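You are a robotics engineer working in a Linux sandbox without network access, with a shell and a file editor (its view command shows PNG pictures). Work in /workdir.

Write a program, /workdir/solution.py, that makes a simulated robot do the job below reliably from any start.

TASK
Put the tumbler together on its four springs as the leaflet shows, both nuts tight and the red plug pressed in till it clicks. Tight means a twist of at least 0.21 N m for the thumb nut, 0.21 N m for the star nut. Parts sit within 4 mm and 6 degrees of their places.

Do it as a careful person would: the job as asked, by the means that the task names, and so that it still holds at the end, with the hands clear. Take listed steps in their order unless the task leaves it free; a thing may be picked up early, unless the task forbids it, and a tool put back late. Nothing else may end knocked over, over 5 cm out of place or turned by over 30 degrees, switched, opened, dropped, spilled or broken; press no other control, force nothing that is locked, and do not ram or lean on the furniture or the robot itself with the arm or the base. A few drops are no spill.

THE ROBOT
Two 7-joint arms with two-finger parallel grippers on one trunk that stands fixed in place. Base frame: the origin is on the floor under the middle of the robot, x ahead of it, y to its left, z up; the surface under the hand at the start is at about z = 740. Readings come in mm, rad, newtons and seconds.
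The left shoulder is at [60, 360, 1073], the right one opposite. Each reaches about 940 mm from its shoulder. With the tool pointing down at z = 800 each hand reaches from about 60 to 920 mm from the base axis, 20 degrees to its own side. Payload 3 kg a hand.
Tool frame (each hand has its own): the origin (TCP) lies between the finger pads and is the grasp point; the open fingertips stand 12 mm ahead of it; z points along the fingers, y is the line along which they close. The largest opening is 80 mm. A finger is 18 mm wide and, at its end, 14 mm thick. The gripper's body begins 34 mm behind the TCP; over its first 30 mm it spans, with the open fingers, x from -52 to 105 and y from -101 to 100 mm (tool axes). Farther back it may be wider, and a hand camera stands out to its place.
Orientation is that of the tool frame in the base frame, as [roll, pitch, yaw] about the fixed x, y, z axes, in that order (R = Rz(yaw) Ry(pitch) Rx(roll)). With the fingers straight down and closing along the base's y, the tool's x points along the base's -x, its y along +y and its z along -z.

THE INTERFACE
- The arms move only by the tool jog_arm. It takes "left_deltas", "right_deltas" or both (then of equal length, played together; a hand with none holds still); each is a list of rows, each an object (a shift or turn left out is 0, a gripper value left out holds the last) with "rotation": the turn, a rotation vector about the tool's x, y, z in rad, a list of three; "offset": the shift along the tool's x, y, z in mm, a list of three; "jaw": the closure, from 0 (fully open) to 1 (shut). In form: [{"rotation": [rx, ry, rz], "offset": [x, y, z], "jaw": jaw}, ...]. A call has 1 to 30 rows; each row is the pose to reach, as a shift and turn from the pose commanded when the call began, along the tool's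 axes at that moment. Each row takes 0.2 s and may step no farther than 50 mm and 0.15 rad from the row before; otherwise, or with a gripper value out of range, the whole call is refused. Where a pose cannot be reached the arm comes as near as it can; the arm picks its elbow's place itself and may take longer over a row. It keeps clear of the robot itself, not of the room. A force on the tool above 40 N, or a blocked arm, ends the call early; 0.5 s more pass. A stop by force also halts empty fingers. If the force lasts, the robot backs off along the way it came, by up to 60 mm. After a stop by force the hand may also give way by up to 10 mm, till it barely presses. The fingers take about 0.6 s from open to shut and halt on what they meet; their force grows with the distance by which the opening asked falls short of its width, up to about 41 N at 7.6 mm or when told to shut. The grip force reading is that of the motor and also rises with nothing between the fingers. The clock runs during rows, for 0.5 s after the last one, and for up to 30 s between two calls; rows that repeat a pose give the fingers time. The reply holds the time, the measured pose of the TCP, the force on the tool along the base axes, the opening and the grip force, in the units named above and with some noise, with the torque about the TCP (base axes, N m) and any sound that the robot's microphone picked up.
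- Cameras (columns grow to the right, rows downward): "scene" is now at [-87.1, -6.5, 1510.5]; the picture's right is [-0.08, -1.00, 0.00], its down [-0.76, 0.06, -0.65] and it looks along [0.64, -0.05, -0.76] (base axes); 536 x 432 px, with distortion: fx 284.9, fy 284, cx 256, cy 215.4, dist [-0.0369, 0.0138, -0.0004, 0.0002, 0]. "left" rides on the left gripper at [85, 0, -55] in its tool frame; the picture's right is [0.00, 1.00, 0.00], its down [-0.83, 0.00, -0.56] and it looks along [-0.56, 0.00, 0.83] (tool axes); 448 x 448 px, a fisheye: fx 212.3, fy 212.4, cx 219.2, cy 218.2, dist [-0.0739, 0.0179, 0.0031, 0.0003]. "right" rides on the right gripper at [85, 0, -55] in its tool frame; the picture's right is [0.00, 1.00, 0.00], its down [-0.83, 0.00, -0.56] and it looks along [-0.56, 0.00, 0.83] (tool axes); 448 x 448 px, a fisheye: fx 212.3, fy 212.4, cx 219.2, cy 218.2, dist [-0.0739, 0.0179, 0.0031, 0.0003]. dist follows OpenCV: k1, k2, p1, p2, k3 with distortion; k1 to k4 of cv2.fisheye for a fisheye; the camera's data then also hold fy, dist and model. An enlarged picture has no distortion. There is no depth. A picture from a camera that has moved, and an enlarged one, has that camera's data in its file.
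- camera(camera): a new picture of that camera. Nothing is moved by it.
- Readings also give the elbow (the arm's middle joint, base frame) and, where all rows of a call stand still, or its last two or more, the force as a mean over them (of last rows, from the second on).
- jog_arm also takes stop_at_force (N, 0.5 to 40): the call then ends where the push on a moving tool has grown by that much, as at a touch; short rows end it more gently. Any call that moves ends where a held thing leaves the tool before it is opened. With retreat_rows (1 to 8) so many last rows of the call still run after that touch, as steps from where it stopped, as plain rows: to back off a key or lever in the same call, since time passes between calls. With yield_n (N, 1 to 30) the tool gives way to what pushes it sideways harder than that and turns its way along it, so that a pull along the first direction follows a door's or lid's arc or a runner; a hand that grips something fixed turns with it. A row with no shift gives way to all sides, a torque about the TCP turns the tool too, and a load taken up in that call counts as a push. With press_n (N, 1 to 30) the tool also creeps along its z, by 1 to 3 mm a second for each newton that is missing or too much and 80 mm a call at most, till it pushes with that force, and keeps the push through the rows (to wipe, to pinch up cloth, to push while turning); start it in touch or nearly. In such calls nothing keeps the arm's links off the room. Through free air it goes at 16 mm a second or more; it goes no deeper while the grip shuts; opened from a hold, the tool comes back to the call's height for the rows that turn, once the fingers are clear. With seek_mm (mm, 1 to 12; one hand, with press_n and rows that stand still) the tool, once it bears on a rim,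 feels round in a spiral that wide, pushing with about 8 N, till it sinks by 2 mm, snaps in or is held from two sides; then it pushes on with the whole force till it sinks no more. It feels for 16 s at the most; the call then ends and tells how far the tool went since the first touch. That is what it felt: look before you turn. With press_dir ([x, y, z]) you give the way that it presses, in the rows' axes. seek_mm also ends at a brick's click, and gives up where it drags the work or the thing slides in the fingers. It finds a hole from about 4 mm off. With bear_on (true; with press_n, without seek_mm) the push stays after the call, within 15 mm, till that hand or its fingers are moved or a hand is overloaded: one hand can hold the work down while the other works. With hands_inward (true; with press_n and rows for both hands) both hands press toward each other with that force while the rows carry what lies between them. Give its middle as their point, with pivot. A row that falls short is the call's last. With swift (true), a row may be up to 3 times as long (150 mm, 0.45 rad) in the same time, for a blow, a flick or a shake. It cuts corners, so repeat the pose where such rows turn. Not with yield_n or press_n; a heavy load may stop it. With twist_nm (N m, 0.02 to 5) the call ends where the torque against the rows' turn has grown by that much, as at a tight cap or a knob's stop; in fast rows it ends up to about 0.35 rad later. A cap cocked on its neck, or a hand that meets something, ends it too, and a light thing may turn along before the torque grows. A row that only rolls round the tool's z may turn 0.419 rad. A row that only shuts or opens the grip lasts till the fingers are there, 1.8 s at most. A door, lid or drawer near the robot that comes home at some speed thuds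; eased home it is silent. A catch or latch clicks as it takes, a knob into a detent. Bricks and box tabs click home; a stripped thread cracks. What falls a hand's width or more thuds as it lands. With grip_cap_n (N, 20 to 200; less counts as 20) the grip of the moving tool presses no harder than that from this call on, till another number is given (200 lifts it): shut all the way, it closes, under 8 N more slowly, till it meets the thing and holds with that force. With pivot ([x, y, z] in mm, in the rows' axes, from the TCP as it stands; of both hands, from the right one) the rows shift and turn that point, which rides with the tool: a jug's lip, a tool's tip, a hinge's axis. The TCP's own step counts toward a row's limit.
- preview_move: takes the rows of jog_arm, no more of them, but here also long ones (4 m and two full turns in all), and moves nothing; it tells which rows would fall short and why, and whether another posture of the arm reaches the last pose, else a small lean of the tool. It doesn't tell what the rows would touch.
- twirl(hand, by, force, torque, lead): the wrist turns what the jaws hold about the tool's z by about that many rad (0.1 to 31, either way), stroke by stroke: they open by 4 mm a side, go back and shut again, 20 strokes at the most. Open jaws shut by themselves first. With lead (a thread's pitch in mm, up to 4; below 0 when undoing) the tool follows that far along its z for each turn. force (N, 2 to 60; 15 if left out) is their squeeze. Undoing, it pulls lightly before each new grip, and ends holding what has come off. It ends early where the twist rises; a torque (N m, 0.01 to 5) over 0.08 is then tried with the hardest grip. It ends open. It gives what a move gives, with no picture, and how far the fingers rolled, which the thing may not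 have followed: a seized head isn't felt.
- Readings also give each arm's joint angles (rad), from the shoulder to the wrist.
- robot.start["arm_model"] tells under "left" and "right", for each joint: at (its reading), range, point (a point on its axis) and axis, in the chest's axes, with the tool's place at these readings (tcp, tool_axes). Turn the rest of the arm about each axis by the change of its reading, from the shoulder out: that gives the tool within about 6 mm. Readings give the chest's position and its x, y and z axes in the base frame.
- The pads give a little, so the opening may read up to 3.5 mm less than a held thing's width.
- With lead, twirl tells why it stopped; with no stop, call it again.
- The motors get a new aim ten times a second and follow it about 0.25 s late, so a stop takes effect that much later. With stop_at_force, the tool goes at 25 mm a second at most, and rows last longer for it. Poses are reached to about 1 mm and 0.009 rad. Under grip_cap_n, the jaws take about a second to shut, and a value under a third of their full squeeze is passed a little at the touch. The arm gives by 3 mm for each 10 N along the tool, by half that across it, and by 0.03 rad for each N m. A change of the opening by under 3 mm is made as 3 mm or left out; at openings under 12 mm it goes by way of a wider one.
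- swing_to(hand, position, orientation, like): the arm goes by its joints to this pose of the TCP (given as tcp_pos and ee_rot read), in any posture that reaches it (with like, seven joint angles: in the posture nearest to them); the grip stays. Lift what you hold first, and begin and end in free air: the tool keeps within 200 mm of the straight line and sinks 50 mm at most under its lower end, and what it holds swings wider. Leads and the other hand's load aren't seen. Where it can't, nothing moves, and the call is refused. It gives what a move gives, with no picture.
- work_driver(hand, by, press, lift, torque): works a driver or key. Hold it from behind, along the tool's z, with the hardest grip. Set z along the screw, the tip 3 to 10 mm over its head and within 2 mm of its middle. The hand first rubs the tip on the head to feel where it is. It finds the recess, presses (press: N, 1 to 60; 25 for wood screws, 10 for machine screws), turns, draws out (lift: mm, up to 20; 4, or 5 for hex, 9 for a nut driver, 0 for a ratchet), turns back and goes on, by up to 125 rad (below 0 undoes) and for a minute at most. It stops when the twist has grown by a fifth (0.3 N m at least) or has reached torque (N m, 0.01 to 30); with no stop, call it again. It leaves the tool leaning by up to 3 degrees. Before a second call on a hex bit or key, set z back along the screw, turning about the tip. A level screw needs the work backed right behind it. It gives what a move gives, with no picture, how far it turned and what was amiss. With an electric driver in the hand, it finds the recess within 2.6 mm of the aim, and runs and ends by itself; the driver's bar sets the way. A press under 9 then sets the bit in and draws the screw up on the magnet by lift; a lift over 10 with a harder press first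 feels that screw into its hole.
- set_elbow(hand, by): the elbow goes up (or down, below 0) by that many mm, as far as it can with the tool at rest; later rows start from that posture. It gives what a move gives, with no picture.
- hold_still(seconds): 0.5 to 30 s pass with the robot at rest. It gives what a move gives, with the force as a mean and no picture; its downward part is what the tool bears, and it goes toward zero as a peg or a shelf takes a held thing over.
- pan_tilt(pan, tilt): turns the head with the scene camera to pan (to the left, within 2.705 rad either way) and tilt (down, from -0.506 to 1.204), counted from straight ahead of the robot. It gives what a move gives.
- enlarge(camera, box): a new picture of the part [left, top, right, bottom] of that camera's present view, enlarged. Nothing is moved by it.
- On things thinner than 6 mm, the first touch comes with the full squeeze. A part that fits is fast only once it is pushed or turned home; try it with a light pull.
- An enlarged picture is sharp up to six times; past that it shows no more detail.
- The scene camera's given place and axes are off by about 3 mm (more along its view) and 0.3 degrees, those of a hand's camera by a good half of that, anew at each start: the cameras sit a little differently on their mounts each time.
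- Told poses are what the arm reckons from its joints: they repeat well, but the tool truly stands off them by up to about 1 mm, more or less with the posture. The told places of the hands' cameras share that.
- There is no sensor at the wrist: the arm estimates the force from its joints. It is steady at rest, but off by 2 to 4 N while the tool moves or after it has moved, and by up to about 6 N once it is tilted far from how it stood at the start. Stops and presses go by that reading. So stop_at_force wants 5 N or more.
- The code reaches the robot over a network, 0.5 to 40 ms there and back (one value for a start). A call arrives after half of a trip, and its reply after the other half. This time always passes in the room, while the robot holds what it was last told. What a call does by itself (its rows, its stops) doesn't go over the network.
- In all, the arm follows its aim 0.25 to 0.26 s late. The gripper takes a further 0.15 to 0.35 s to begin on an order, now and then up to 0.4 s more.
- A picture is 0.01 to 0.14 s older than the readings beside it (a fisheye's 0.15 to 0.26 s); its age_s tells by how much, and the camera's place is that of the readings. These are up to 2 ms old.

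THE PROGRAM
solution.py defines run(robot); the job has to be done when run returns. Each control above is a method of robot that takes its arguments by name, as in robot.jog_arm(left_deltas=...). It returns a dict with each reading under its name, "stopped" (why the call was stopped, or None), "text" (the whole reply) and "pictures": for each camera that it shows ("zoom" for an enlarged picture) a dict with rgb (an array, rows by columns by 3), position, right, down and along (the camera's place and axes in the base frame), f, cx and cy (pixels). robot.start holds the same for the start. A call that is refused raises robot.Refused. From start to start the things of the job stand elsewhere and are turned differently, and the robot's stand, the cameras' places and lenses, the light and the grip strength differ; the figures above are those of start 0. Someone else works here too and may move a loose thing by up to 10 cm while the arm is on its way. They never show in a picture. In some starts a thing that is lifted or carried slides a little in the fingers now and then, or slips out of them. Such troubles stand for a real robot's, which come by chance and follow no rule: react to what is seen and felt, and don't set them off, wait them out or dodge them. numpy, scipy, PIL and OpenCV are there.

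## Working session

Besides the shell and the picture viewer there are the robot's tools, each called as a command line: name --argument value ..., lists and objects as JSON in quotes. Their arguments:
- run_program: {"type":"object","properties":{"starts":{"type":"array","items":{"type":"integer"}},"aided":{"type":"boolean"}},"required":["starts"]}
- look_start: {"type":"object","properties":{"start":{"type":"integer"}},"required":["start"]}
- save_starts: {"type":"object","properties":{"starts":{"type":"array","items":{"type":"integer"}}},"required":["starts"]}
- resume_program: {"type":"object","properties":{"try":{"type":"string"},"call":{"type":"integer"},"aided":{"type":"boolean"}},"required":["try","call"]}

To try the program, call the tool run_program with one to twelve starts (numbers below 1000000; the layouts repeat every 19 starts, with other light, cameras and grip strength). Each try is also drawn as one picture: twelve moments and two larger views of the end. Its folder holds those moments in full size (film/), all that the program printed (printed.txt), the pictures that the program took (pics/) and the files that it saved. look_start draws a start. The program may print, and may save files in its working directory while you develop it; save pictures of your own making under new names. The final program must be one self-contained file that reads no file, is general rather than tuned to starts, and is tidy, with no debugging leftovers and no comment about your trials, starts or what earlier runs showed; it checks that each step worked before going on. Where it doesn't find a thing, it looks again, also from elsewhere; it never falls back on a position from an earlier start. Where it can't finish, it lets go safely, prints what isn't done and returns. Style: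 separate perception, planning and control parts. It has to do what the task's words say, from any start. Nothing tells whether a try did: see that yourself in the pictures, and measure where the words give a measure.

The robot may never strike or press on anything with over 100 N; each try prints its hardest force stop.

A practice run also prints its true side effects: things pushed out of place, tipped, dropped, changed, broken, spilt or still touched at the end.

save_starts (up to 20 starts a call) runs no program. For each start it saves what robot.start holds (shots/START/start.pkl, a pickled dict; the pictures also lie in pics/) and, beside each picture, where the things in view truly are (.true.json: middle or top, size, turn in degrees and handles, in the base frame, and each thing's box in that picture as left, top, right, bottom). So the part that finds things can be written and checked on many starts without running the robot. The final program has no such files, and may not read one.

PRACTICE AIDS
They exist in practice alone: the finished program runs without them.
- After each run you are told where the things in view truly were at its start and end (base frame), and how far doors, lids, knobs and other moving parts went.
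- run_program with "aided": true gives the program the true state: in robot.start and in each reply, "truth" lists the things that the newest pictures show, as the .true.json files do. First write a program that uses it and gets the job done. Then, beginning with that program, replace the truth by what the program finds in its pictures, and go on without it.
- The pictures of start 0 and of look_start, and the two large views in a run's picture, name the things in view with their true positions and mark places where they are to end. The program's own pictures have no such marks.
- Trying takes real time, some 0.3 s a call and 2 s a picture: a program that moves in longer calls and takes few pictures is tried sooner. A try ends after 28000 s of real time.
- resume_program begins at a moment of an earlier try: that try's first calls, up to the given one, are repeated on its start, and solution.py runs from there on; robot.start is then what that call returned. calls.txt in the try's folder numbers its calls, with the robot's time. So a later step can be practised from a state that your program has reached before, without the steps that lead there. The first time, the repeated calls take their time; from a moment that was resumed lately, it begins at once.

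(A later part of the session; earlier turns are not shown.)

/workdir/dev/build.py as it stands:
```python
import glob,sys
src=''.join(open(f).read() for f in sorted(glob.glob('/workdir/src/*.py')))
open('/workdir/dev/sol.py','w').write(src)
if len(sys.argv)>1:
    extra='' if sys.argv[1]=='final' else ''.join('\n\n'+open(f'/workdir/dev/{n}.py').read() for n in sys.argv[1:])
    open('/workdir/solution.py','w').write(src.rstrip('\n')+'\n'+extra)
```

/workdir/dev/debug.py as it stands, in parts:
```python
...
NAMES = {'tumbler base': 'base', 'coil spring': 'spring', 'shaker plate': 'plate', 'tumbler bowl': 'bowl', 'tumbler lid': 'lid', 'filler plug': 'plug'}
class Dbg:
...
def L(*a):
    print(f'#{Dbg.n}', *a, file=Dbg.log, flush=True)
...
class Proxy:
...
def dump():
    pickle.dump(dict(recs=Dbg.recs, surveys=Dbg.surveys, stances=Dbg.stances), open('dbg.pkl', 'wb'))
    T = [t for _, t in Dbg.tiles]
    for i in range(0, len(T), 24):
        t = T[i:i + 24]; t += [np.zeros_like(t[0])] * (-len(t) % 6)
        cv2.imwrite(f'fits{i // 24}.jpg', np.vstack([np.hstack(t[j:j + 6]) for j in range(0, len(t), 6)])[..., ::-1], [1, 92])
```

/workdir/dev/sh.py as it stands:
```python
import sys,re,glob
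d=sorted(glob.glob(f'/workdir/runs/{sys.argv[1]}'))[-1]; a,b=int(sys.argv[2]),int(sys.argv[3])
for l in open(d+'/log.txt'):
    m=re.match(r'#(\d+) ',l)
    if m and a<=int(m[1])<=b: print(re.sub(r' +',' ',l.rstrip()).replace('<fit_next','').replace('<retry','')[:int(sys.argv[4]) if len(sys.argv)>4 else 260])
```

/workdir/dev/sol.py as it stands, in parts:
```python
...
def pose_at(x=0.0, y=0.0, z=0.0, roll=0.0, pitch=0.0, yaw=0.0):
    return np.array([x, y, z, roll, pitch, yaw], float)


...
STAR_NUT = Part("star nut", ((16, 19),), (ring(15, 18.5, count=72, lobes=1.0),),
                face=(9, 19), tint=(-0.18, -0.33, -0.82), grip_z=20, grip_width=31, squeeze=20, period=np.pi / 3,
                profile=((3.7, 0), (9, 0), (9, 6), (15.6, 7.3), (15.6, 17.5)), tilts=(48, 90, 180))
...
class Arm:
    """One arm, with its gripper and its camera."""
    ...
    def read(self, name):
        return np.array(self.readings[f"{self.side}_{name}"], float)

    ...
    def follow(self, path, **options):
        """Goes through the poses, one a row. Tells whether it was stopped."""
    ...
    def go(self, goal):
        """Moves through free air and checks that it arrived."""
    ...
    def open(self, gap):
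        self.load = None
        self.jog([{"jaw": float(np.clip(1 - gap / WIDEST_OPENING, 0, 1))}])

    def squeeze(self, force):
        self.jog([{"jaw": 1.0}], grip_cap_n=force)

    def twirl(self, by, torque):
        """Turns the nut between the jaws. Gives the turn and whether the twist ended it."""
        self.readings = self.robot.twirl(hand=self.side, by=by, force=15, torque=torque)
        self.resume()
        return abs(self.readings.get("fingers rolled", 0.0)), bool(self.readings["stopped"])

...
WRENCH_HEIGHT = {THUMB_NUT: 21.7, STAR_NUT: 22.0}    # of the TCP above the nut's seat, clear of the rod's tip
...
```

```bash
cd /workdir; python dev/sh.py 032_start46 679 760 330 | cut -c1-330 | sed 's/tighten<fit_nut//' | awk 'NR<28 || NR%2==0'; python dev/sh.py 032_start46 515 524 400
```

```text
#679 FIT ROD_EDGES aim_at<over_rod<fit_nut [589.55 23.91 821.4 0. 0. -1.57] d [-0.43 0.12 0. 0. 0. 0. ] s=0.57
#679 >> insert left real 2409
#680 . send<insert<fit_nut l t=1242 [589.9, 23.4, 996.1] [-3.14 0. -2.61] q [ 0.59 0.31 -0.03 1.09] F [1.7, -0.4, 0.5] Tz -0.16 gap 31.2
#681 . send<insert<fit_nut l t=1242 [590.1, 23.7, 983.9] [-3.14 0. -2.61] q [ 0.59 0.32 -0.02 1.09] F [0.0, -0.4, 1.6] Tz -0.1 gap 31.2
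#682 . settle<insert<fit_nut l t=1243 [588.5, 22.2, 970.6] [-3.14 0. -2.61] q [ 0.59 0.34 -0.02 1.09] F [0.9, -1.6, 1.8] Tz -0.07 gap 31.2
#683 . settle<insert<fit_nut l t=1244 [590.4, 24.1, 960.9] [-3.14 0. -2.61] q [ 0.59 0.35 -0.02 1.09] F [0.1, -1.6, 1.3] Tz -0.04 gap 31.2
#684 . settle<insert<fit_nut l t=1245 [587.8, 21.6, 970.9] [-3.14 0. -2.61] q [ 0.59 0.34 -0.02 1.09] F [0.6, -0.1, 0.6] Tz -0.12 gap 31.2
#685 . settle<insert<fit_nut l t=1246 [589.7, 23.7, 960.8] [-3.14 0. -2.61] q [ 0.59 0.35 -0.02 1.09] F [0.8, 0.1, 0.4] Tz -0.1 gap 31.2
#686 . lower<insert<fit_nut l t=1248 [590.0, 23.4, 947.3] [-3.14 0. -2.61] q [ 0.59 0.37 -0.02 1.09] F [1.5, -1.8, 0.8] Tz -0.04 gap 31.2 stopped in row 9 (left hand): TOUCH
#687 . lower<insert<fit_nut l t=1250 [590.0, 23.3, 947.3] [-3.14 0. -2.61] q [ 0.59 0.37 -0.02 1.09] F [1.5, -1.7, 1.0] Tz -0.05 gap 31.2 stopped in row 2 (left hand): TOUCH
#688 . open<fit_nut l t=1251 [590.0, 23.4, 947.2] [-3.14 0. -2.61] q [ 0.59 0.37 -0.02 1.09] F [1.4, -1.7, 0.7] Tz -0.05 gap 41.2
#689 . fit_nut l t=1251 [590.1, 23.6, 943.9] [-3.14 0. -2.61] q [ 0.58 0.38 -0.02 1.09] F [1.8, -2.0, 1.4] Tz -0.11 gap 41.2
#690 . twirl<fit_nut l t=1318 [589.0, 23.0, 942.1] [-3.13 0. -0.63] q [-0.07 0.49 0.71 -2.94] F [1.5, -1.7, 0.0] Tz -0.17 gap 48.4 fingers rolled: 20.001 | strokes: 7
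#691 . twirl<fit_nut l t=1383 [589.4, 23.0, 941.2] [-3.13 0. -1.34] q [-0.2 0.55 0.85 -3.58] F [0.9, -0.3, 0.0] Tz -0.28 gap 48.0 fingers rolled: 16.406 | strokes: 6
#692 . twirl<fit_nut l t=1410 [589.5, 23.5, 940.8] [-3.14 -0.01 0.62] q [ 0.08 0.43 0.53 -1.76] F [1.6, -0.9, 1.5] Tz 0.0 gap 48.4 fingers rolled: 1.833 | strokes: 3 | stopped: the twist at the wrist rose to the torque asked for
#692 >> tighten left star nut real 2832
#693 . open< l t=1411 [589.5, 23.5, 940.8] [ 3.14 -0.01 0.62] q [ 0.08 0.43 0.53 -1.76] F [1.7, -0.9, 1.5] Tz -0.01 gap 45.2
#694 .  l t=1411 [589.3, 23.6, 944.8] [ 3.14 -0.01 0.62] q [ 0.08 0.43 0.53 -1.77] F [1.4, -0.2, 1.7] Tz -0.03 gap 45.2
#695 .  l t=1412 [590.4, 23.5, 943.5] [ 3.14 -0. 0.62] q [ 0.07 0.43 0.53 -1.78] F [0.6, -2.2, 1.4] Tz -0.04 gap 45.2
#696 . nudge< l t=1413 [590.5, 23.6, 943.5] [ 3.14 -0. 0.6 ] q [ 0.07 0.43 0.54 -1.79] F [0.2, -1.6, 0.3] Tz 0.04 gap 45.2
#697 . nudge< l t=1414 [590.5, 23.6, 943.5] [ 3.14 -0. 0.58] q [ 0.07 0.44 0.54 -1.82] F [-0.2, -1.0, 0.6] Tz 0.06 gap 45.2
#698 . nudge< l t=1415 [590.5, 23.7, 943.4] [ 3.14 -0. 0.56] q [ 0.07 0.44 0.54 -1.83] F [0.3, -1.4, 1.2] Tz 0.09 gap 45.2
#699 . nudge< l t=1416 [590.5, 23.7, 943.4] [ 3.14 -0. 0.54] q [ 0.07 0.44 0.55 -1.85] F [1.1, -1.5, 0.8] Tz 0.08 gap 45.2
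#700 . nudge< l t=1417 [590.5, 23.6, 943.4] [ 3.14 -0. 0.52] q [ 0.06 0.44 0.55 -1.87] F [0.6, -0.1, 1.5] Tz 0.11 gap 45.2
#701 . nudge< l t=1418 [590.5, 23.7, 943.3] [ 3.14 -0. 0.5 ] q [ 0.06 0.44 0.55 -1.89] F [1.1, -1.1, 1.2] Tz 0.13 gap 45.2
#702 . nudge< l t=1418 [590.4, 23.6, 943.4] [ 3.14 -0. 0.48] q [ 0.05 0.44 0.56 -1.91] F [1.1, -1.7, 0.8] Tz 0.06 gap 45.2
#703 . nudge< l t=1419 [590.4, 23.6, 943.3] [ 3.14 -0. 0.46] q [ 0.05 0.44 0.56 -1.93] F [0.7, -1.3, -0.3] Tz 0.11 gap 45.2
#704 . squeeze< l t=1420 [590.3, 23.9, 943.0] [3.14 0. 0.46] q [ 0.05 0.44 0.56 -1.93] F [0.4, -0.7, 0.3] Tz 0.12 gap 30.4
#706 . nudge< l t=1423 [590.3, 24.0, 943.4] [-3.14 0. 0.42] q [ 0.05 0.44 0.56 -1.96] F [0.7, -1.0, 0.5] Tz 0.19 gap 30.0
#708 . nudge< l t=1425 [590.3, 24.0, 943.8] [-3.14 0. 0.39] q [ 0.04 0.44 0.57 -2. ] F [1.0, -1.3, 0.5] Tz 0.16 gap 30.0
#710 . nudge< l t=1427 [590.6, 23.4, 944.2] [-3.14 -0. 0.34] q [ 0.04 0.45 0.58 -2.03] F [0.4, -0.3, 3.6] Tz 0.05 gap 30.0
#712 . nudge< l t=1429 [590.6, 23.5, 944.2] [-3.14 -0. 0.31] q [ 0.03 0.45 0.58 -2.06] F [0.3, -0.4, 3.2] Tz 0.12 gap 30.0
#714 . nudge< l t=1431 [590.3, 23.5, 944.4] [-3.14 -0. 0.27] q [ 0.03 0.45 0.59 -2.1 ] F [0.4, -1.4, 2.6] Tz 0.18 gap 30.0
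#716 . nudge< l t=1433 [590.2, 23.4, 944.6] [-3.14 -0. 0.23] q [ 0.02 0.45 0.6 -2.14] F [0.5, -0.5, 4.5] Tz 0.17 gap 30.0
#718 . nudge< l t=1435 [589.8, 23.2, 944.8] [-3.14 -0. 0.18] q [ 0.02 0.45 0.6 -2.18] F [0.4, -1.5, 3.9] Tz 0.17 gap 30.0
#720 . nudge< l t=1436 [589.8, 22.9, 945.0] [-3.14 -0.01 0.15] q [ 0.01 0.45 0.61 -2.21] F [0.6, -1.0, 5.6] Tz 0.17 gap 30.0
#722 . nudge< l t=1438 [589.9, 23.0, 945.4] [-3.14 -0. 0.11] q [ 0.01 0.46 0.62 -2.25] F [0.7, -0.9, 4.7] Tz 0.12 gap 30.0
#724 . nudge< l t=1440 [590.0, 22.9, 945.8] [-3.14 -0.01 0.07] q [ 0. 0.46 0.62 -2.29] F [0.8, -0.4, 4.6] Tz 0.1 gap 30.0
#726 . nudge< l t=1442 [590.3, 22.9, 946.3] [-3.14 -0. 0.03] q [-0.01 0.46 0.63 -2.33] F [2.0, -0.5, 7.3] Tz 0.04 gap 30.0
#728 . nudge< l t=1444 [590.9, 23.0, 947.1] [-3.14 -0. -0.02] q [-0.02 0.46 0.64 -2.37] F [0.1, -1.1, 9.3] Tz 0.02 gap 30.0
#730 . nudge< l t=1446 [590.4, 22.8, 947.6] [-3.14 -0.01 -0.05] q [-0.02 0.46 0.64 -2.4 ] F [1.2, -2.0, 9.2] Tz 0.07 gap 30.0
#732 . nudge< l t=1447 [590.3, 22.6, 948.0] [-3.14 -0. -0.09] q [-0.02 0.46 0.65 -2.44] F [1.2, -1.7, 7.9] Tz 0.12 gap 30.0
#734 . nudge< l t=1449 [590.1, 22.8, 948.2] [-3.14 -0.01 -0.13] q [-0.03 0.46 0.66 -2.48] F [1.7, -1.3, 10.6] Tz 0.18 gap 30.0
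#736 . nudge< l t=1451 [590.1, 23.0, 948.4] [-3.14 -0.01 -0.17] q [-0.04 0.46 0.67 -2.52] F [2.7, -1.2, 11.6] Tz 0.24 gap 30.0
#738 . nudge< l t=1453 [590.2, 22.8, 948.7] [-3.14 -0.01 -0.21] q [-0.04 0.46 0.67 -2.56] F [2.1, -2.7, 11.4] Tz 0.17 gap 30.0
#740 . nudge< l t=1454 [590.5, 22.8, 948.7] [ 3.14 -0. -0.26] q [-0.05 0.47 0.68 -2.6 ] F [1.0, -1.3, 10.2] Tz 0.15 gap 30.0
#742 . nudge< l t=1456 [590.4, 22.7, 948.9] [ 3.14 -0.01 -0.3 ] q [-0.06 0.47 0.69 -2.63] F [0.0, -1.4, 11.2] Tz 0.15 gap 30.0
#744 . nudge< l t=1458 [590.7, 22.6, 948.9] [ 3.14 -0.01 -0.34] q [-0.07 0.47 0.7 -2.67] F [0.7, -2.0, 13.0] Tz 0.17 gap 30.0
#746 . nudge< l t=1460 [590.5, 22.5, 949.0] [-3.14 -0.01 -0.38] q [-0.07 0.47 0.7 -2.71] F [1.2, -2.8, 13.0] Tz 0.05 gap 30.0
#748 . nudge< l t=1462 [590.6, 22.3, 949.1] [-3.14 -0.01 -0.42] q [-0.08 0.48 0.71 -2.75] F [0.4, -0.4, 13.2] Tz -0.05 gap 30.0
#750 .  l t=1464 [590.5, 22.3, 949.2] [-3.14 -0.01 -0.41] q [-0.08 0.47 0.71 -2.74] F [1.9, -0.4, 13.1] Tz -0.07 gap 30.0
#752 . twirl<fit_nut l t=1483 [591.1, 23.4, 949.3] [-3.14 0. -1.24] q [-0.2 0.53 0.85 -3.51] F [0.3, -0.7, 0.6] Tz -0.13 gap 47.2 fingers rolled: 3.997 | strokes: 2
#753 . open< l t=1484 [591.1, 23.4, 949.3] [-3.14 0. -1.24] q [-0.2 0.53 0.85 -3.51] F [0.3, -0.6, 0.6] Tz -0.12 gap 44.4
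#755 . nudge< l t=1488 [589.6, 23.1, 943.9] [ 3.14 -0. 0.04] q [-0.01 0.46 0.63 -2.32] F [0.8, -1.4, 0.8] Tz -0.16 gap 44.4
#757 . nudge< l t=1490 [589.6, 23.0, 943.9] [-3.14 -0. 0. ] q [-0.02 0.46 0.64 -2.35] F [1.2, -1.6, 1.2] Tz -0.13 gap 44.4
#759 . nudge< l t=1492 [589.6, 23.0, 943.9] [ 3.14 -0. -0.04] q [-0.02 0.46 0.65 -2.39] F [0.9, -1.8, 1.3] Tz -0.1 gap 44.4
#515 . lower<insert<fit_nut r t=864 [589.3, 24.1, 905.5] [3.14 0. 2.53] q [ 0.68 0.51 -0.06 1.21] F [-1.4, 0.7, 0.2] Tz 0.01 gap 29.2 stopped in row 2 (right hand): TOUCH
#516 . open<fit_nut r t=865 [589.3, 24.1, 905.4] [3.14 0. 2.53] q [ 0.68 0.51 -0.06 1.21] F [-1.5, 0.7, 0.0] Tz 0.0 gap 40.4
#517 . fit_nut r t=865 [589.4, 24.4, 901.2] [3.14 0. 2.53] q [ 0.68 0.52 -0.06 1.21] F [-1.2, 0.6, -0.2] Tz -0.05 gap 40.4
#518 . twirl<fit_nut r t=931 [589.6, 23.9, 900.3] [ 3.14 -0.01 1.48] q [ 1.05 0.57 -0.48 2.07] F [-0.4, 0.6, 0.5] Tz 0.04 gap 45.6 fingers rolled: 16.755 | strokes: 6
#519 . twirl<fit_nut r t=996 [589.5, 24.2, 899.3] [ 3.14 -0.01 1.48] q [ 1.06 0.57 -0.48 2.08] F [-0.4, 0.4, -0.1] Tz -0.04 gap 45.2 fingers rolled: 15.708 | strokes: 6
#520 . twirl<fit_nut r t=1034 [589.4, 25.4, 899.6] [3.13 0. 2.58] q [ 0.8 0.52 -0.18 1.1 ] F [-0.9, 0.3, -0.4] Tz -0.13 gap 45.6 fingers rolled: 5.69 | strokes: 4 | stopped: the twist at the wrist rose to the torque asked for
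#520 >> tighten right thumb nut real 2024
#521 . open<tighten<fit_nut r t=1035 [589.4, 25.4, 899.6] [3.13 0. 2.58] q [ 0.8 0.52 -0.18 1.1 ] F [-0.8, 0.3, -0.5] Tz -0.14 gap 45.6
#522 . tighten<fit_nut r t=1038 [589.7, 23.4, 901.4] [ 3.14 0.01 -2.4 ] q [ 0.58 0.51 0.05 -0.09] F [-0.5, -0.5, -0.1] Tz -0.02 gap 45.6
#523 . nudge<tighten<fit_nut r t=1039 [589.5, 23.7, 901.6] [ 3.14 0.01 -2.42] q [ 0.58 0.51 0.05 -0.08] F [-0.4, -0.3, 0.0] Tz 0.1 gap 45.6
#524 . nudge<tighten<fit_nut r t=1040 [589.5, 23.7, 901.6] [ 3.14 0.01 -2.44] q [ 0.58 0.51 0.04 -0.06] F [-0.5, -0.4, -0.2] Tz 0.12 gap 45.6
```

```bash
cd /workdir; cat > /tmp/ti.py <<'E'
import re,glob,numpy as np,pickle
import matplotlib; matplotlib.use('Agg'); import matplotlib.pyplot as plt
E
python /tmp/ti.py 2>&1 | tail -1; cat > /tmp/ti.py <<'E'
import re,glob,numpy as np,pickle
np.set_printoptions(precision=2,suppress=True,linewidth=250)
R=[]
for d in sorted(glob.glob('/workdir/runs/0[23][249]_*')):
    try: L=open(d+'/log.txt').read().split('\n')
    except: continue
    for i,l in enumerate(L):
        if '>> tighten' in l:
            rows=[];sq=None
            for m in L[i+1:]:
                if '  . ' not in m or 'tighten' not in m: break
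                g=re.search(r't=\d+ \[([^\]]*)\] \[([^\]]*)\] q \[([^\]]*)\] F \[([^\]]*)\] Tz (\S+) gap (\S+)',m)
                f=lambda s:[float(x) for x in s.replace(',',' ').split()]
                if 'squeeze' in m: sq=len(rows)
                if 'nudge' in m: rows.append(f(g[1])+f(g[2])+f(g[3])+f(g[4])+[float(g[5]),float(g[6])])
            tw=[x for x in L[i-4:i] if 'twirl' in x]
            rolled=[float(re.search(r'rolled: (\S+)',x)[1]) for x in tw]
            A=np.array(rows)
            if sq is None or sq!=8: continue
            idle=A[:8,13].mean(); fz=A[:8,12].mean(); t=A[8:,13]-idle; z=A[8:,12]-fz
            R.append((d,l,A))
            if 'start46' in d and '032' in d and int(l.split()[0][1:])>900: continue
            print(d[-11:],l.split()[3][0],l.split()[4][:5],f"sum {sum(rolled):.1f} {'stop' if 'stopped' in tw[-1] else '    '} idle {idle:5.2f} n {len(t):2d} tw",' '.join(f'{t[k:k+4].mean():5.2f}' for k in range(0,len(t),4)),'| Fz',' '.join(f'{z[k:k+4].mean():.1f}' for k in range(0,len(t),4)),f'dz {A[-1,2]-A[8,2]:.1f}')
pickle.dump(R,open('/tmp/ti.pkl','wb'))
E
python /tmp/ti.py
```

```text
ModuleNotFoundError: No module named 'matplotlib'Traceback (most recent call last):
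  File "/tmp/ti.py", line 15, in <module>
    if 'nudge' in m: rows.append(f(g[1])+f(g[2])+f(g[3])+f(g[4])+[float(g[5]),float(g[6])])
                                   ~^^^
TypeError: 'NoneType' object is not subscriptable
```

```bash
cd /workdir; sed -i "s/if 'squeeze' in m: sq=len(rows)/if g is None: break\n                if 'squeeze' in m: sq=len(rows)/" /tmp/ti.py; sed -i "s#r't=\\\\d+ \\\\\[(\[^\\\\\]\]\*)\\\\\] \\\\\[(\[^\\\\\]\]\*)\\\\\] q#&#" /tmp/ti.py; python /tmp/ti.py; grep -m3 nudge runs/024_start41/log.txt
```

```text
029_start47 r thumb sum 38.1 stop idle -0.15 n 12 tw  0.33  0.48  0.44 | Fz 0.9 2.6 3.6 dz 2.6
029_start47 r star sum 38.4 stop idle -0.07 n 12 tw  0.14  0.27  0.32 | Fz 0.9 3.3 3.4 dz 0.5
029_start48 r thumb sum 38.4 stop idle  0.11 n 43 tw  0.10  0.20  0.16  0.07  0.03  0.10 -0.03 -0.03  0.12  0.25  0.41 | Fz 0.7 1.7 3.0 4.1 4.2 2.4 1.1 0.1 1.1 4.0 6.0 dz 2.1
029_start48 r star sum 37.9 stop idle  0.10 n 37 tw  0.05  0.06  0.10  0.19  0.24  0.22  0.24  0.19  0.29  0.40 | Fz -0.6 -0.2 -1.2 0.3 1.8 2.0 2.6 1.8 2.2 3.6 dz 1.3
029_start49 r thumb sum 37.8 stop idle  0.24 n 45 tw  0.15  0.10  0.20  0.21  0.21  0.14 -0.02  0.05  0.17  0.27  0.08  0.19 | Fz 3.0 4.5 2.6 2.7 2.0 1.4 0.9 1.5 3.7 4.9 5.6 9.1 dz 3.1
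029_start49 r thumb sum 2.4 stop idle  0.28 n 37 tw  0.03  0.12  0.09  0.11  0.14  0.06 -0.06  0.21  0.36  0.26 | Fz 0.6 1.8 2.4 1.7 -0.7 0.4 1.0 1.2 2.4 4.6 dz 1.9
029_start49 r star sum 38.2 stop idle  0.18 n 14 tw -0.07  0.16  0.30  0.37 | Fz 1.4 1.4 4.3 4.0 dz 1.2
029_start50 r thumb sum 38.2 stop idle  0.18 n 45 tw  0.30  0.31  0.21  0.19  0.15  0.07 -0.07 -0.02  0.06  0.25  0.30  0.21 | Fz 0.5 2.9 2.4 2.5 3.1 1.9 1.3 2.2 1.3 3.6 6.0 6.6 dz 3.1
029_start50 r star sum 38.2 stop idle  0.02 n 12 tw  0.24  0.41  0.47 | Fz -1.0 -1.2 -0.3 dz 0.4
029_start51 l thumb sum 37.5 stop idle -0.06 n 22 tw  0.10  0.10  0.05  0.12  0.37  0.45 | Fz 0.9 0.7 1.6 0.4 3.3 4.4 dz 1.0
029_start51 r star sum 37.4 stop idle -0.03 n 38 tw -0.00  0.27  0.27  0.23  0.17  0.14  0.20  0.32  0.34  0.40 | Fz -0.1 0.4 1.9 -0.2 0.7 -0.6 -0.9 1.6 2.5 2.2 dz 1.5
029_start52 r thumb sum 38.4 stop idle -0.10 n 12 tw  0.35  0.39  0.33 | Fz 0.5 3.2 4.5 dz 1.9
029_start52 r star sum 38.2 stop idle -0.15 n 12 tw  0.23  0.25  0.29 | Fz 1.2 2.0 3.3 dz 0.3
029_start53 r thumb sum 38.3 stop idle  0.12 n 12 tw  0.29  0.33  0.33 | Fz 1.6 3.8 3.2 dz 1.7
029_start53 r star sum 38.0 stop idle  0.17 n 12 tw  0.16  0.30  0.38 | Fz 0.8 0.8 3.2 dz 0.7
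029_start56 r thumb sum 37.5 stop idle -0.04 n 26 tw  0.09 -0.05 -0.11 -0.12  0.20  0.33  0.29 | Fz 0.6 0.1 0.4 0.3 1.4 1.5 3.4 dz 1.0
029_start56 r star sum 37.6 stop idle -0.09 n 22 tw  0.13  0.13  0.20  0.28  0.28  0.54 | Fz 0.6 -0.1 0.4 -0.1 1.2 3.1 dz 0.7
029_start58 r thumb sum 38.3 stop idle -0.03 n 12 tw  0.37  0.47  0.52 | Fz 2.3 2.9 4.7 dz 1.7
029_start58 r star sum 38.3 stop idle  0.05 n 13 tw  0.05  0.40  0.23  0.24 | Fz 0.2 0.9 2.3 4.4 dz 0.9
032_start38 r thumb sum 37.9 stop idle -0.10 n 12 tw  0.36  0.34  0.31 | Fz 0.6 2.2 1.6 dz 1.1
032_start38 r star sum 37.6 stop idle -0.05 n 15 tw  0.09  0.27  0.35  0.38 | Fz 0.3 2.1 1.9 -0.4 dz 0.5
032_start42 r thumb sum 38.6 stop idle  0.05 n 26 tw  0.14  0.12  0.05  0.04  0.19  0.31  0.26 | Fz 0.4 -0.4 0.4 -0.0 0.3 2.7 2.4 dz 0.7
032_start42 r star sum 38.0 stop idle  0.05 n 15 tw  0.15  0.30  0.32  0.40 | Fz -0.4 -0.3 1.3 1.6 dz 0.5
032_start46 r thumb sum 38.2 stop idle  0.09 n 25 tw  0.04 -0.04 -0.16 -0.03  0.22  0.34  0.32 | Fz -0.4 -0.5 -0.2 -0.3 0.7 2.6 2.8 dz 1.1
032_start46 l star sum 38.2 stop idle  0.08 n 45 tw  0.10 -0.01  0.06  0.08  0.06 -0.03  0.02  0.10  0.08  0.08 -0.06 -0.04 | Fz -0.6 1.9 2.5 3.7 4.2 6.8 8.3 9.9 10.2 10.7 12.5 11.7 dz 5.9
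032_start46 l star sum 4.0      idle -0.13 n 45 tw  0.00 -0.01 -0.06  0.02  0.02 -0.03  0.07  0.03 -0.07 -0.01 -0.02 -0.04 | Fz -0.4 0.1 -0.5 -0.5 -0.0 -0.7 -0.5 -0.2 -0.3 -1.3 -0.7 0.1 dz -0.3
032_start46 l star sum 0.0 stop idle -0.07 n 45 tw -0.03  0.02  0.03  0.03 -0.01 -0.13 -0.21 -0.21 -0.27 -0.22 -0.19 -0.24 | Fz -0.6 -0.7 -0.8 -1.0 -0.4 -0.6 -0.2 -0.3 -0.5 -0.8 -0.9 -0.4 dz -0.1
032_start46 l star sum 0.0 stop idle -0.14 n 45 tw  0.12  0.06  0.06  0.02  0.06  0.15  0.07  0.07  0.04  0.04  0.08 -0.04 | Fz 0.5 0.3 0.8 1.2 0.3 -0.4 0.7 1.5 -0.2 0.7 0.2 1.9 dz 0.3
032_start47 r thumb sum 37.8 stop idle -0.14 n 12 tw  0.29  0.44  0.40 | Fz -0.6 2.0 3.8 dz 2.4
032_start47 r star sum 38.4 stop idle -0.15 n 19 tw  0.19  0.23  0.31  0.34  0.35 | Fz -0.1 -0.3 1.3 1.9 2.0 dz 1.0
032_start48 r thumb sum 38.2 stop idle  0.12 n 14 tw  0.28  0.27  0.31  0.21 | Fz -1.1 1.9 2.1 3.6 dz 0.4
032_start49 r thumb sum 38.0 stop idle  0.03 n 12 tw  0.35  0.32  0.34 | Fz 1.5 2.8 3.6 dz 0.7
032_start49 r star sum 38.1 stop idle  0.13 n 12 tw  0.23  0.22  0.37 | Fz 1.8 2.7 2.7 dz 0.4
032_start52 r thumb sum 37.9 stop idle -0.10 n 24 tw  0.14  0.02 -0.04  0.15  0.35  0.40 | Fz -0.0 0.1 0.4 0.8 0.7 2.5 dz 1.2
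032_start52 r star sum 37.6 stop idle -0.19 n 12 tw  0.19  0.46  0.28 | Fz 0.9 1.6 1.3 dz 1.0
032_start54 r thumb sum 38.2 stop idle  0.14 n 22 tw  0.02 -0.08 -0.04  0.08  0.33  0.42 | Fz 0.2 1.1 1.2 0.6 2.5 4.3 dz 1.5
032_start54 r star sum 38.1 stop idle  0.06 n 12 tw  0.11  0.27  0.43 | Fz 2.4 3.5 5.7 dz 0.6
032_start55 r thumb sum 37.9 stop idle  0.14 n 40 tw  0.16  0.29  0.19  0.08  0.09  0.12  0.04  0.00  0.30  0.34 | Fz 2.0 3.0 3.8 3.4 4.3 1.3 1.2 0.4 1.2 4.8 dz 1.3
032_start55 r star sum 37.6 stop idle  0.11 n 32 tw  0.20  0.27  0.18  0.15  0.18  0.27  0.34  0.29 | Fz 0.4 1.6 0.3 0.4 0.6 1.3 2.1 2.6 dz 0.7
032_start57 r thumb sum 38.4 stop idle  0.00 n 39 tw  0.34  0.23  0.27  0.20  0.13  0.19  0.06  0.10  0.45  0.40 | Fz 0.9 2.5 2.4 1.0 -0.4 0.0 0.6 0.4 0.9 1.6 dz 1.1
032_start57 r star sum 37.7 stop idle  0.05 n 34 tw  0.29  0.32  0.18  0.19  0.19  0.20  0.26  0.38  0.39 | Fz 0.2 2.8 2.5 1.8 0.8 -0.1 -0.5 0.9 3.4 dz 0.6
032_start59 l thumb sum 38.1 stop idle -0.00 n 12 tw  0.39  0.44  0.29 | Fz 1.9 4.1 6.0 dz 3.8
032_start59 l star sum 37.8 stop idle -0.03 n 12 tw  0.18  0.34  0.30 | Fz -1.7 0.2 2.7 dz 1.9
#585   . nudge<tighten<fit_nut l t=1075 [690.0, 22.7, 901.7] [-3.14 -0.    0.57] q7 -1.883 F [-1.2, -0.2, 0.8] Tz -0.02 gap 42.2 
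#586   . nudge<tighten<fit_nut l t=1076 [690.0, 22.7, 901.6] [-3.14 -0.    0.55] q7 -1.899 F [-0.6, 0.7, 1.3] Tz -0.02 gap 42.2 
#587   . nudge<tighten<fit_nut l t=1076 [690.0, 22.7, 901.6] [-3.14 -0.    0.53] q7 -1.915 F [0.1, 0.6, 0.9] Tz -0.03 gap 42.2 
```

```bash
cd /workdir; grep -n "twirl" runs/032_start46/calls.txt | head -8 | cut -c1-200; sed -n 1,5p runs/032_start46/calls.txt | cut -c1-200; cat dev/p3.py | head -40; ls runs/032_start46 runs/032_start46/film
```

```text
518:518 930.9 s twirl
519:519 995.9 s twirl
520:520 1034.1 s twirl
690:690 1318.5 s twirl
691:691 1382.8 s twirl
692:692 1409.5 s twirl
752:752 1483.1 s twirl
811:811 1542.0 s twirl
1 1.2 s jog_arm
2 1.9 s jog_arm
3 2.6 s jog_arm
4 3.3 s jog_arm
5 4.1 s jog_arm
def run(robot):
    Dbg.log = open('log.txt', 'w'); Dbg.t0 = time.time()
    rng = np.random.default_rng(int(robot.start['left_tcp_pos'][0] * 10)); pitched = rng.random() < 0.6
    robot = Proxy(robot); job = Job(robot); shots = []; out = []; drops = []
    try:
        job.retry("find the base", job.measure_base, look_first=True)
        w = job.world
        order = [t for t in w.loose if t.part is SPRING][:2] + [t for t in w.loose if t.part.radius < 40 and t.part is not SPRING] + [t for t in w.loose if t.part in (LID, BOWL, PLATE)][::-1]
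        for thing in order:
            part = thing.part
            try:
                side = job.best_grasp(SIDES, thing, ways_for(part)).side
                if side is None: continue
                arm = job.arms[side]; job.pick(arm, thing, ways_for(part))
                h = rng.uniform(90, 200); load = arm.load
                if pitched:
                    goal = plan_parking(w, side, arm.aim, load, job.fitters()); job.send(arm, raised(goal, h))
                    if part.radius < 40:
                        p = arm.aim.copy(); p[4] = rng.uniform(0.7, 1.5); arm.move(p)
                    at = place(arm.pose, load.pose[:3]); arm.open(arm.gap + 20)
                else:
                    at = place(arm.pose, load.pose[:3]); arm.go(raised(arm.aim, h - 90)); arm.load = None
                    ax = axes_of(arm.aim) @ TOOL_AXES
                    arm.jog([dict(offset=(np.array([0, 0, z]) @ ax).tolist(), jaw=float(np.clip(1 - (arm.gap + 20) / 80, 0, 1))) for z in (15, 40, 70, 100, 125, 140)]); arm.aim = raised(arm.aim, 140)
                arm.robot.hold_still(seconds=3.0)
                arm.go(pose_at(*arm.aim[:2], max(arm.aim[2], 1020), yaw=arm.aim[5])); arm.open(80); arm.look_round()
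                known = [t.pose for t in w.loose if t.part is part]
                T = [t for t in Dbg.truth if t['name'] == part.name and all(apart(t['centre'], k) > 8 for k in known + [d[1] for d in drops if d[0] == part.name])]
                if not T: out.append(f'{part.name[:5]} gone'); continue
                t = min(T, key=lambda t: apart(t['centre'], at)); c = np.array(t['centre']); drops.append((part.name, c))
                out.append(f"{part.name[:5]} {t['tilt']}/{apart(c, at):.0f}")
                w.clutter[distances_from(c) < part.radius + 12] = max(20, 2 * (c[2] - 740))
                if t['tilt'] > 10 and 330 < c[0] < 850:
                    a = job.nearest_arm(c); r = part.radius + 22
                    v = [job.look_down_on(a, pose_at(*c), r)]
                    for turn in (0, 1.3 if wrist_allows(a.side, a.aim + pose_at(yaw=1.3)) else -1.3):
                        job.send(a, pose_at(*c[:2], c[2] + (100 if part.radius < 40 else 150), yaw=a.aim[5] + turn)); v.append(a.look_at(pose_at(*c), r))
                    shots.append(dict(truth=t, views=[(x.picture, x.hand, x.mount.origin, x.mount.axes) for x in v], tint=a.table_tint, table=w.table))
            except (Mishap, Failure) as m:
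                out.append(f'{part.name[:5]}: {m}')
runs/032_start46:
calls.txt
dbg.pkl
film
film.png
fits0.jpg
fits1.jpg
fits2.jpg
fits3.jpg
log.txt
pics
printed.txt
solution.py

runs/032_start46/film:
00_0s.png
01_65s.png
02_114s.png
03_224s.png
04_372s.png
05_590s.png
06_855s.png
07_1104s.png
08_1410s.png
09_1825s.png
10_2244s.png
11_2724s.png
```

```bash
cd /workdir; grep -v "^#[0-9]*   \." runs/032_start48/log.txt | grep -n "MISHAP\|SLIP\|STANCE\|STATE\|>> shift\|>> pick\|>> hand\|>> put\|^#[0-9]* base" | sed 's/STATE.*/STATE/; s/  */ /g' | cut -c1-200 | tail -62
```

```text
23:#150 STATE
27:#154 >> pick right ('spring', array([ 791.66, -271.07, 740.7 , 0. , 0. , 0. ])) real 537
32:#182 STATE
36:#186 >> pick right ('spring', array([ 797.17, -216.88, 740.7 , 0. , 0. , 0. ])) real 624
41:#210 STATE
45:#218 >> pick right ('spring', array([528.84, -26.06, 740.7 , 0. , 0. , 0. ])) real 718
52:#253 STATE
56:#257 >> shift ('thumb nut', array([798.17, -49.76, 740.7 , 0. , 0. , 0. ])) real 823
57:#257 >> pick right ('thumb nut', array([798.17, -49.76, 740.7 , 0. , 0. , 0. ])) real 824
59:#268 >> put_aside right real 850
62:#280 >> shift ('star nut', array([ 797.45, -104.56, 740.7 , 0. , 0. , -0.25])) real 905
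63:#280 >> pick right ('star nut', array([ 797.45, -104.56, 740.7 , 0. , 0. , -0.25])) real 905
65:#291 >> put_aside right real 934
69:#303 >> pick left ('plate', array([770.61, 108.53, 740.7 , 0. , 0. , 0. ])) real 971
81:#344 STATE
86:#348 >> pick left ('bowl', array([589.42, 114.35, 740.7 , 0. , 0. , 0. ])) real 1089
88:#361 MISHAP fit_next the bowl slipped out of the fingers
92:#386 base [640.46 -75.68 740.7 0. 0. -1.57] bowl(711,-200) clamp(858,-348) thumb(800,247) lid(423,-190) rubbe(586,-251) star (803,-260) plug(558,-126)
96:#392 >> shift ('plug', array([ 558.67, -125.18, 740.7 , 0. , 0. , 0. ])) real 1199
97:#392 >> pick left ('plug', array([ 558.67, -125.18, 740.7 , 0. , 0. , 0. ])) real 1200
99:#403 >> put_aside left real 1220
103:#415 >> pick right ('bowl', array([ 710.44, -201.54, 740.7 , 0. , 0. , 0. ])) real 1247
109:#443 STATE
113:#447 >> shift ('clamp washer', array([ 856.98, -347.9 , 740.7 , 0. , 0. , 0. ])) real 1325
114:#447 >> pick right ('clamp washer', array([ 856.98, -347.9 , 740.7 , 0. , 0. , 0. ])) real 1326
116:#463 >> put_aside right real 1351
119:#473 >> pick right ('clamp washer', array([ 800.9 , -340.01, 740.7 , 0. , 0. , -0. ])) real 1373
124:#501 STATE
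127:#507 MISHAP fit_next the thumb nut is not where it was seen
131:#532 base [640.19 -77.42 740.7 0. 0. -1.57] thumb(785,-177) lid(423,-190) rubbe(586,-252) star (802,-260) plug(482,-40)
133:#553 STANCE thumb nut 0 [ 784.77 -179.12 740.7 0. 0. 0. ] s=0.61 true 0 [784.0, -178.0, 747.0]
136:#553 >> pick right ('thumb nut', array([ 784.9 , -179.08, 740.7 , 0. , 0. , 0. ])) real 1563
142:#611 STATE
147:#615 >> pick right ('lid', array([ 422.86, -190.04, 740.7 , 0. , 0. , -1.86])) real 2250
153:#648 STATE
157:#652 >> pick right ('rubber washer', array([ 586.06, -251.82, 740.7 , 0. , 0. , 0. ])) real 2326
159:#667 MISHAP pick the fingers missed the rubber washer
160:#667 MISHAP fit_next the fingers missed the rubber washer
164:#696 base [640.48 -74.37 740.7 0. 0. -1.57] rubbe(646,-244) star (802,-260) plug(480,-40)
166:#711 STANCE rubber washer 0 [ 645.77 -244.35 740.7 0. 0. 0. ] s=0.59 true 0 [645.0, -244.0, 744.0]
169:#711 >> pick right ('rubber washer', array([ 646.05, -244.03, 740.7 , 0. , 0. , 0. ])) real 2436
174:#736 STATE
177:#742 MISHAP fit_next the star nut is not where it was seen
181:#771 base [640.48 -74.37 740.7 0. 0. -1.57] star (801,-260) plug(481,-39)
183:#785 STANCE star nut 90 [ 801.61 -260.75 740.7 0. 0. 0.37] s=0.24 true 82 [799.0, -260.0, 755.0]
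184:#785 MISHAP fit_next the star nut is not where it was seen
188:#814 base [640.92 -75.28 740.7 0. 0. -1.57] star (802,-260) plug(482,-39)
190:#830 STANCE star nut 90 [ 800.97 -260.92 740.7 0. 0. 0.34] s=0.25 true 82 [799.0, -260.0, 755.0]
191:#830 MISHAP fit_next the star nut is not where it was seen
195:#861 base [640.92 -75.28 740.7 0. 0. -1.57] star (754,522) plug(478,-41)
197:#865 MISHAP fit_next the left hand met something: stopped in row 7 (left hand): the force on the tool passed its limit at 40 N (the readings are from after the stop); the commanded pose is now the
201:#890 base [640.92 -75.28 740.7 0. 0. -1.57] star (802,-260) plug(481,-40)
203:#905 STANCE star nut 90 [ 800.98 -261.11 740.7 0. 0. 0.32] s=0.25 true 82 [799.0, -260.0, 755.0]
204:#905 MISHAP fit_next the star nut is not where it was seen
208:#933 base [640.92 -75.28 740.7 0. 0. -1.57] star (804,334) plug(478,-41)
210:#948 STANCE star nut 90 [807.62 314.38 740.7 0. 0. 1.46] s=0.15 true 82 [799.0, -260.0, 755.0]
211:#948 MISHAP fit_next the star nut is not where it was seen
215:#973 base [640.92 -75.28 740.7 0. 0. -1.57] star (712,289) plug(480,-41)
217:#986 STANCE star nut 90 [724.76 285.93 740.7 0. 0. 2.92] s=0.25 true 82 [799.0, -260.0, 755.0]
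218:#986 MISHAP fit_next the star nut is not where it was seen
222:#1012 base [640.92 -75.28 740.7 0. 0. -1.57] star (648,564) plug(479,-42)
224:#1016 MISHAP fit_next the left hand met something: stopped in row 7 (left hand): the force on the tool passed its limit at 55 N (the readings are from after the stop); the commanded pose is now th
```

```bash
cd /workdir; cat > dev/p5.py <<'E'
def state(robot, tag, pic=False):
    r = robot.enlarge(camera='scene', box=[170, 130, 320, 280]) if pic else robot.camera(camera='scene')
    T = {}
    for t in r['truth']:
        n = NAMES.get(t['name'], t['name'])
        if n in ('spring', 'plate', 'lid', 'star nut', 'thumb nut', 'base') and abs(t['centre'][0] - 590) < 70 and abs(t['centre'][1] - 25) < 70: T.setdefault(n, []).append(f"{t['centre']}/{t['yaw']:.0f}/{t['tilt']}")
    print(tag, ' '.join(f"{n[:4]}:{','.join(v)}" for n, v in T.items() if n != 'base').replace('.0', '').replace(', ', ' '))
def run(robot):
    Dbg.log = open('log.txt', 'w'); Dbg.t0 = time.time()
    robot.start['pictures'] = robot.camera(camera='left')['pictures']
    robot = Proxy(robot); arm = Arm(robot, 'left')
    state(robot, 'before', True)
    print(arm.twirl(4, 0.25)); state(robot, 'twirled', True)
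    seat = pose_at(589.55, 23.91, 921.9); nut = STAR_NUT
    def nudge():
        arm.follow([arm.aim - pose_at(yaw=0.02)] * 2)
        return arm.read("torque")[2], arm.read("force")[2]
    arm.open(nut.grip_width + 14)
    arm.go(pose_at(*seat[:2], seat[2] + WRENCH_HEIGHT[nut], yaw=arm.aim[5]))
    idle = np.mean([nudge() for _ in range(8)], 0)
    arm.squeeze(200)
    for k in range(9):
        f = np.mean([nudge() for _ in range(4)], 0) - idle
        state(robot, f'{k} {f}', k % 2 == 0)
E
python dev/build.py debug p5
```

```text
(no output)
```

resume_program --try "032_start46" --call 691 --aided true

```text
start 46: the program ran to its end; ended at 1453 s after 60 calls; force stops 0; side effects: tumbler knob is still touched; picture: runs/033_start46/film.png
truly, at the start (base frame, mm): tumbler base middle [590.0, 25.0, 776.0], turned -90.0 degrees; coil spring middle [600.0, -210.0, 755.0], turned 87.0 degrees; coil spring middle [395.0, -11.0, 755.0], turned -139.0 degrees; coil spring middle [761.0, 11.0, 755.0], turned -133.0 degrees; coil spring middle [460.0, -11.0, 755.0], turned 38.0 degrees; shaker plate middle [725.0, 200.0, 796.0], turned -90.0 degrees; tumbler bowl middle [566.0, 218.0, 770.0], turned -82.0 degrees; clamp washer middle [706.0, -21.0, 744.0], turned 149.0 degrees; tumbler lid middle [483.0, -184.0, 751.0], turned -96.0 degrees; rubber washer middle [458.0, 83.0, 744.0], turned 57.0 degrees; thumb nut middle [742.0, -155.0, 747.0], turned 66.0 degrees; star nut middle [765.0, 100.0, 749.0], turned 172.0 degrees; filler plug middle [374.0, 33.0, 749.0], turned 1.0 degrees; copper fan pendant middle [505.0, 375.0, 770.0], turned -90.0 degrees; black fan pendant middle [541.0, 375.0, 770.0], turned -90.0 degrees; gold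 fan pendant middle [577.0, 375.0, 770.0], turned -90.0 degrees
truly, at the end (base frame, mm): tumbler base middle [590.0, 25.0, 776.0], turned -90.0 degrees; coil spring middle [561.0, 55.0, 815.0], turned -137.0 degrees; coil spring middle [619.0, -6.0, 816.0], turned -136.0 degrees; coil spring middle [559.0, -4.0, 816.0], turned -127.0 degrees; shaker plate middle [590.0, 25.0, 878.0], turned -94.0 degrees; tumbler bowl middle [590.0, 24.0, 866.0], turned -87.0 degrees; tumbler lid middle [590.0, 24.0, 903.0], turned -94.0 degrees; rubber washer middle [590.0, 25.0, 918.0], turned 56.0 degrees; star nut middle [589.0, 25.0, 931.0], turned 127.0 degrees; filler plug middle [374.0, 33.0, 749.0], turned 1.0 degrees; leaflet middle [900.0, 38.0, 873.0], turned -90.0 degrees; cloth middle [596.0, -417.0, 756.0], its own corners [[549.0, -510.0, 752.0], [600.0, -499.0, 755.0], [592.0, -310.0, 741.0], [530.0, -403.0, 741.0]], 28% lying open; leaflet middle [819.0, -570.0, 873.0], turned -90.0 degrees; gold fan pendant middle [577.0, 375.0, 770.0], turned -90.0 degrees; copper fan pendant middle [613.0, 375.0, 770.0], turned -90.0 degrees; black fan pendant middle [541.0, 375.0, 770.0], turned -90.0 degrees
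before spri:[561 55 815]/-136/180,[619 -5 815]/-135/0,[559 -5 815]/-126/0,[620 54 815]/41/0 plat:[590 25 877]/-92/0 lid:[591 24 901]/-92/0 thum:[590 25 886]/35/0 star:[590 25 931]/-115/0
(1.885, True)
twirled spri:[560 55 815]/-135/180,[619 -5 815]/-135/0,[560 -4 815]/-126/0,[620 54 815]/41/0 plat:[589 25 877]/-90/0 lid:[590 24 901]/-89/0 thum:[589 25 886]/37/0 star:[589 25 930]/143/0
0 [ 0.11 -0.2 ] spri:[561 55 815]/-136/180,[619 -6 815]/-136/1,[559 -4 815]/-126/1,[620 54 815]/41/1 plat:[590 25 877]/-93/0 lid:[590 24 902]/-92/0 thum:[590 25 886]/34/0 star:[590 25 931]/139/0
1 [0.24 1.6 ] spri:[561 55 815]/-136/179,[619 -6 815]/-136/3,[559 -4 815]/-126/1,[620 54 815]/41/2 plat:[590 25 877]/-94/0 lid:[590 24 902]/-93/0 thum:[589 25 886]/34/0 star:[589 25 931]/135/0
2 [0.32 3.15] spri:[561 55 815]/-136/179,[619 -6 815]/-136/3,[559 -4 815]/-126/1,[620 54 815]/41/2 plat:[589 25 878]/-94/0 lid:[590 24 902]/-93/0 thum:[589 25 886]/34/0 star:[589 25 931]/134/0
3 [0.43 2.65] spri:[561 55 815]/-136/179,[619 -6 815]/-136/3,[559 -4 815]/-126/2,[620 54 815]/41/2 plat:[590 25 878]/-94/0 lid:[590 24 902]/-93/0 thum:[590 25 886]/34/0 star:[589 25 931]/133/0
4 [0.48 2.3 ] spri:[561 55 815]/-137/178,[619 -6 815]/-136/3,[559 -4 815]/-127/2,[620 54 815]/41/3 plat:[590 25 878]/-94/0 lid:[590 24 902]/-93/0 thum:[590 25 887]/33/0 star:[590 25 931]/131/0
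5 [0.45 3.08] spri:[561 55 815]/-137/178,[619 -6 815]/-136/3,[559 -4 815]/-127/3,[621 53 815]/40/3 plat:[590 25 878]/-94/0 lid:[590 24 902]/-93/0 thum:[590 25 887]/33/0 star:[590 25 931]/130/0
6 [0.43 2.85] spri:[561 55 815]/-137/177,[619 -6 816]/-136/3,[559 -4 815]/-127/3,[621 53 815]/40/3 plat:[590 25 878]/-94/0 lid:[590 24 902]/-93/0 thum:[590 25 887]/33/0 star:[590 25 931]/129/0
7 [0.46 1.5 ] spri:[561 55 815]/-137/177,[619 -6 816]/-136/4,[559 -4 815]/-127/3,[621 53 816]/40/3 plat:[590 25 878]/-94/0 lid:[590 24 902]/-93/0 thum:[590 25 887]/33/0 star:[590 25 931]/128/0
8 [0.43 2.67] spri:[561 55 815]/-137/177,[619 -6 816]/-136/4,[559 -4 816]/-127/4,[620 53 816]/40/3 plat:[590 25 878]/-94/0 lid:[590 24 903]/-94/0 thum:[590 25 887]/33/0 star:[589 25 931]/127/0
```

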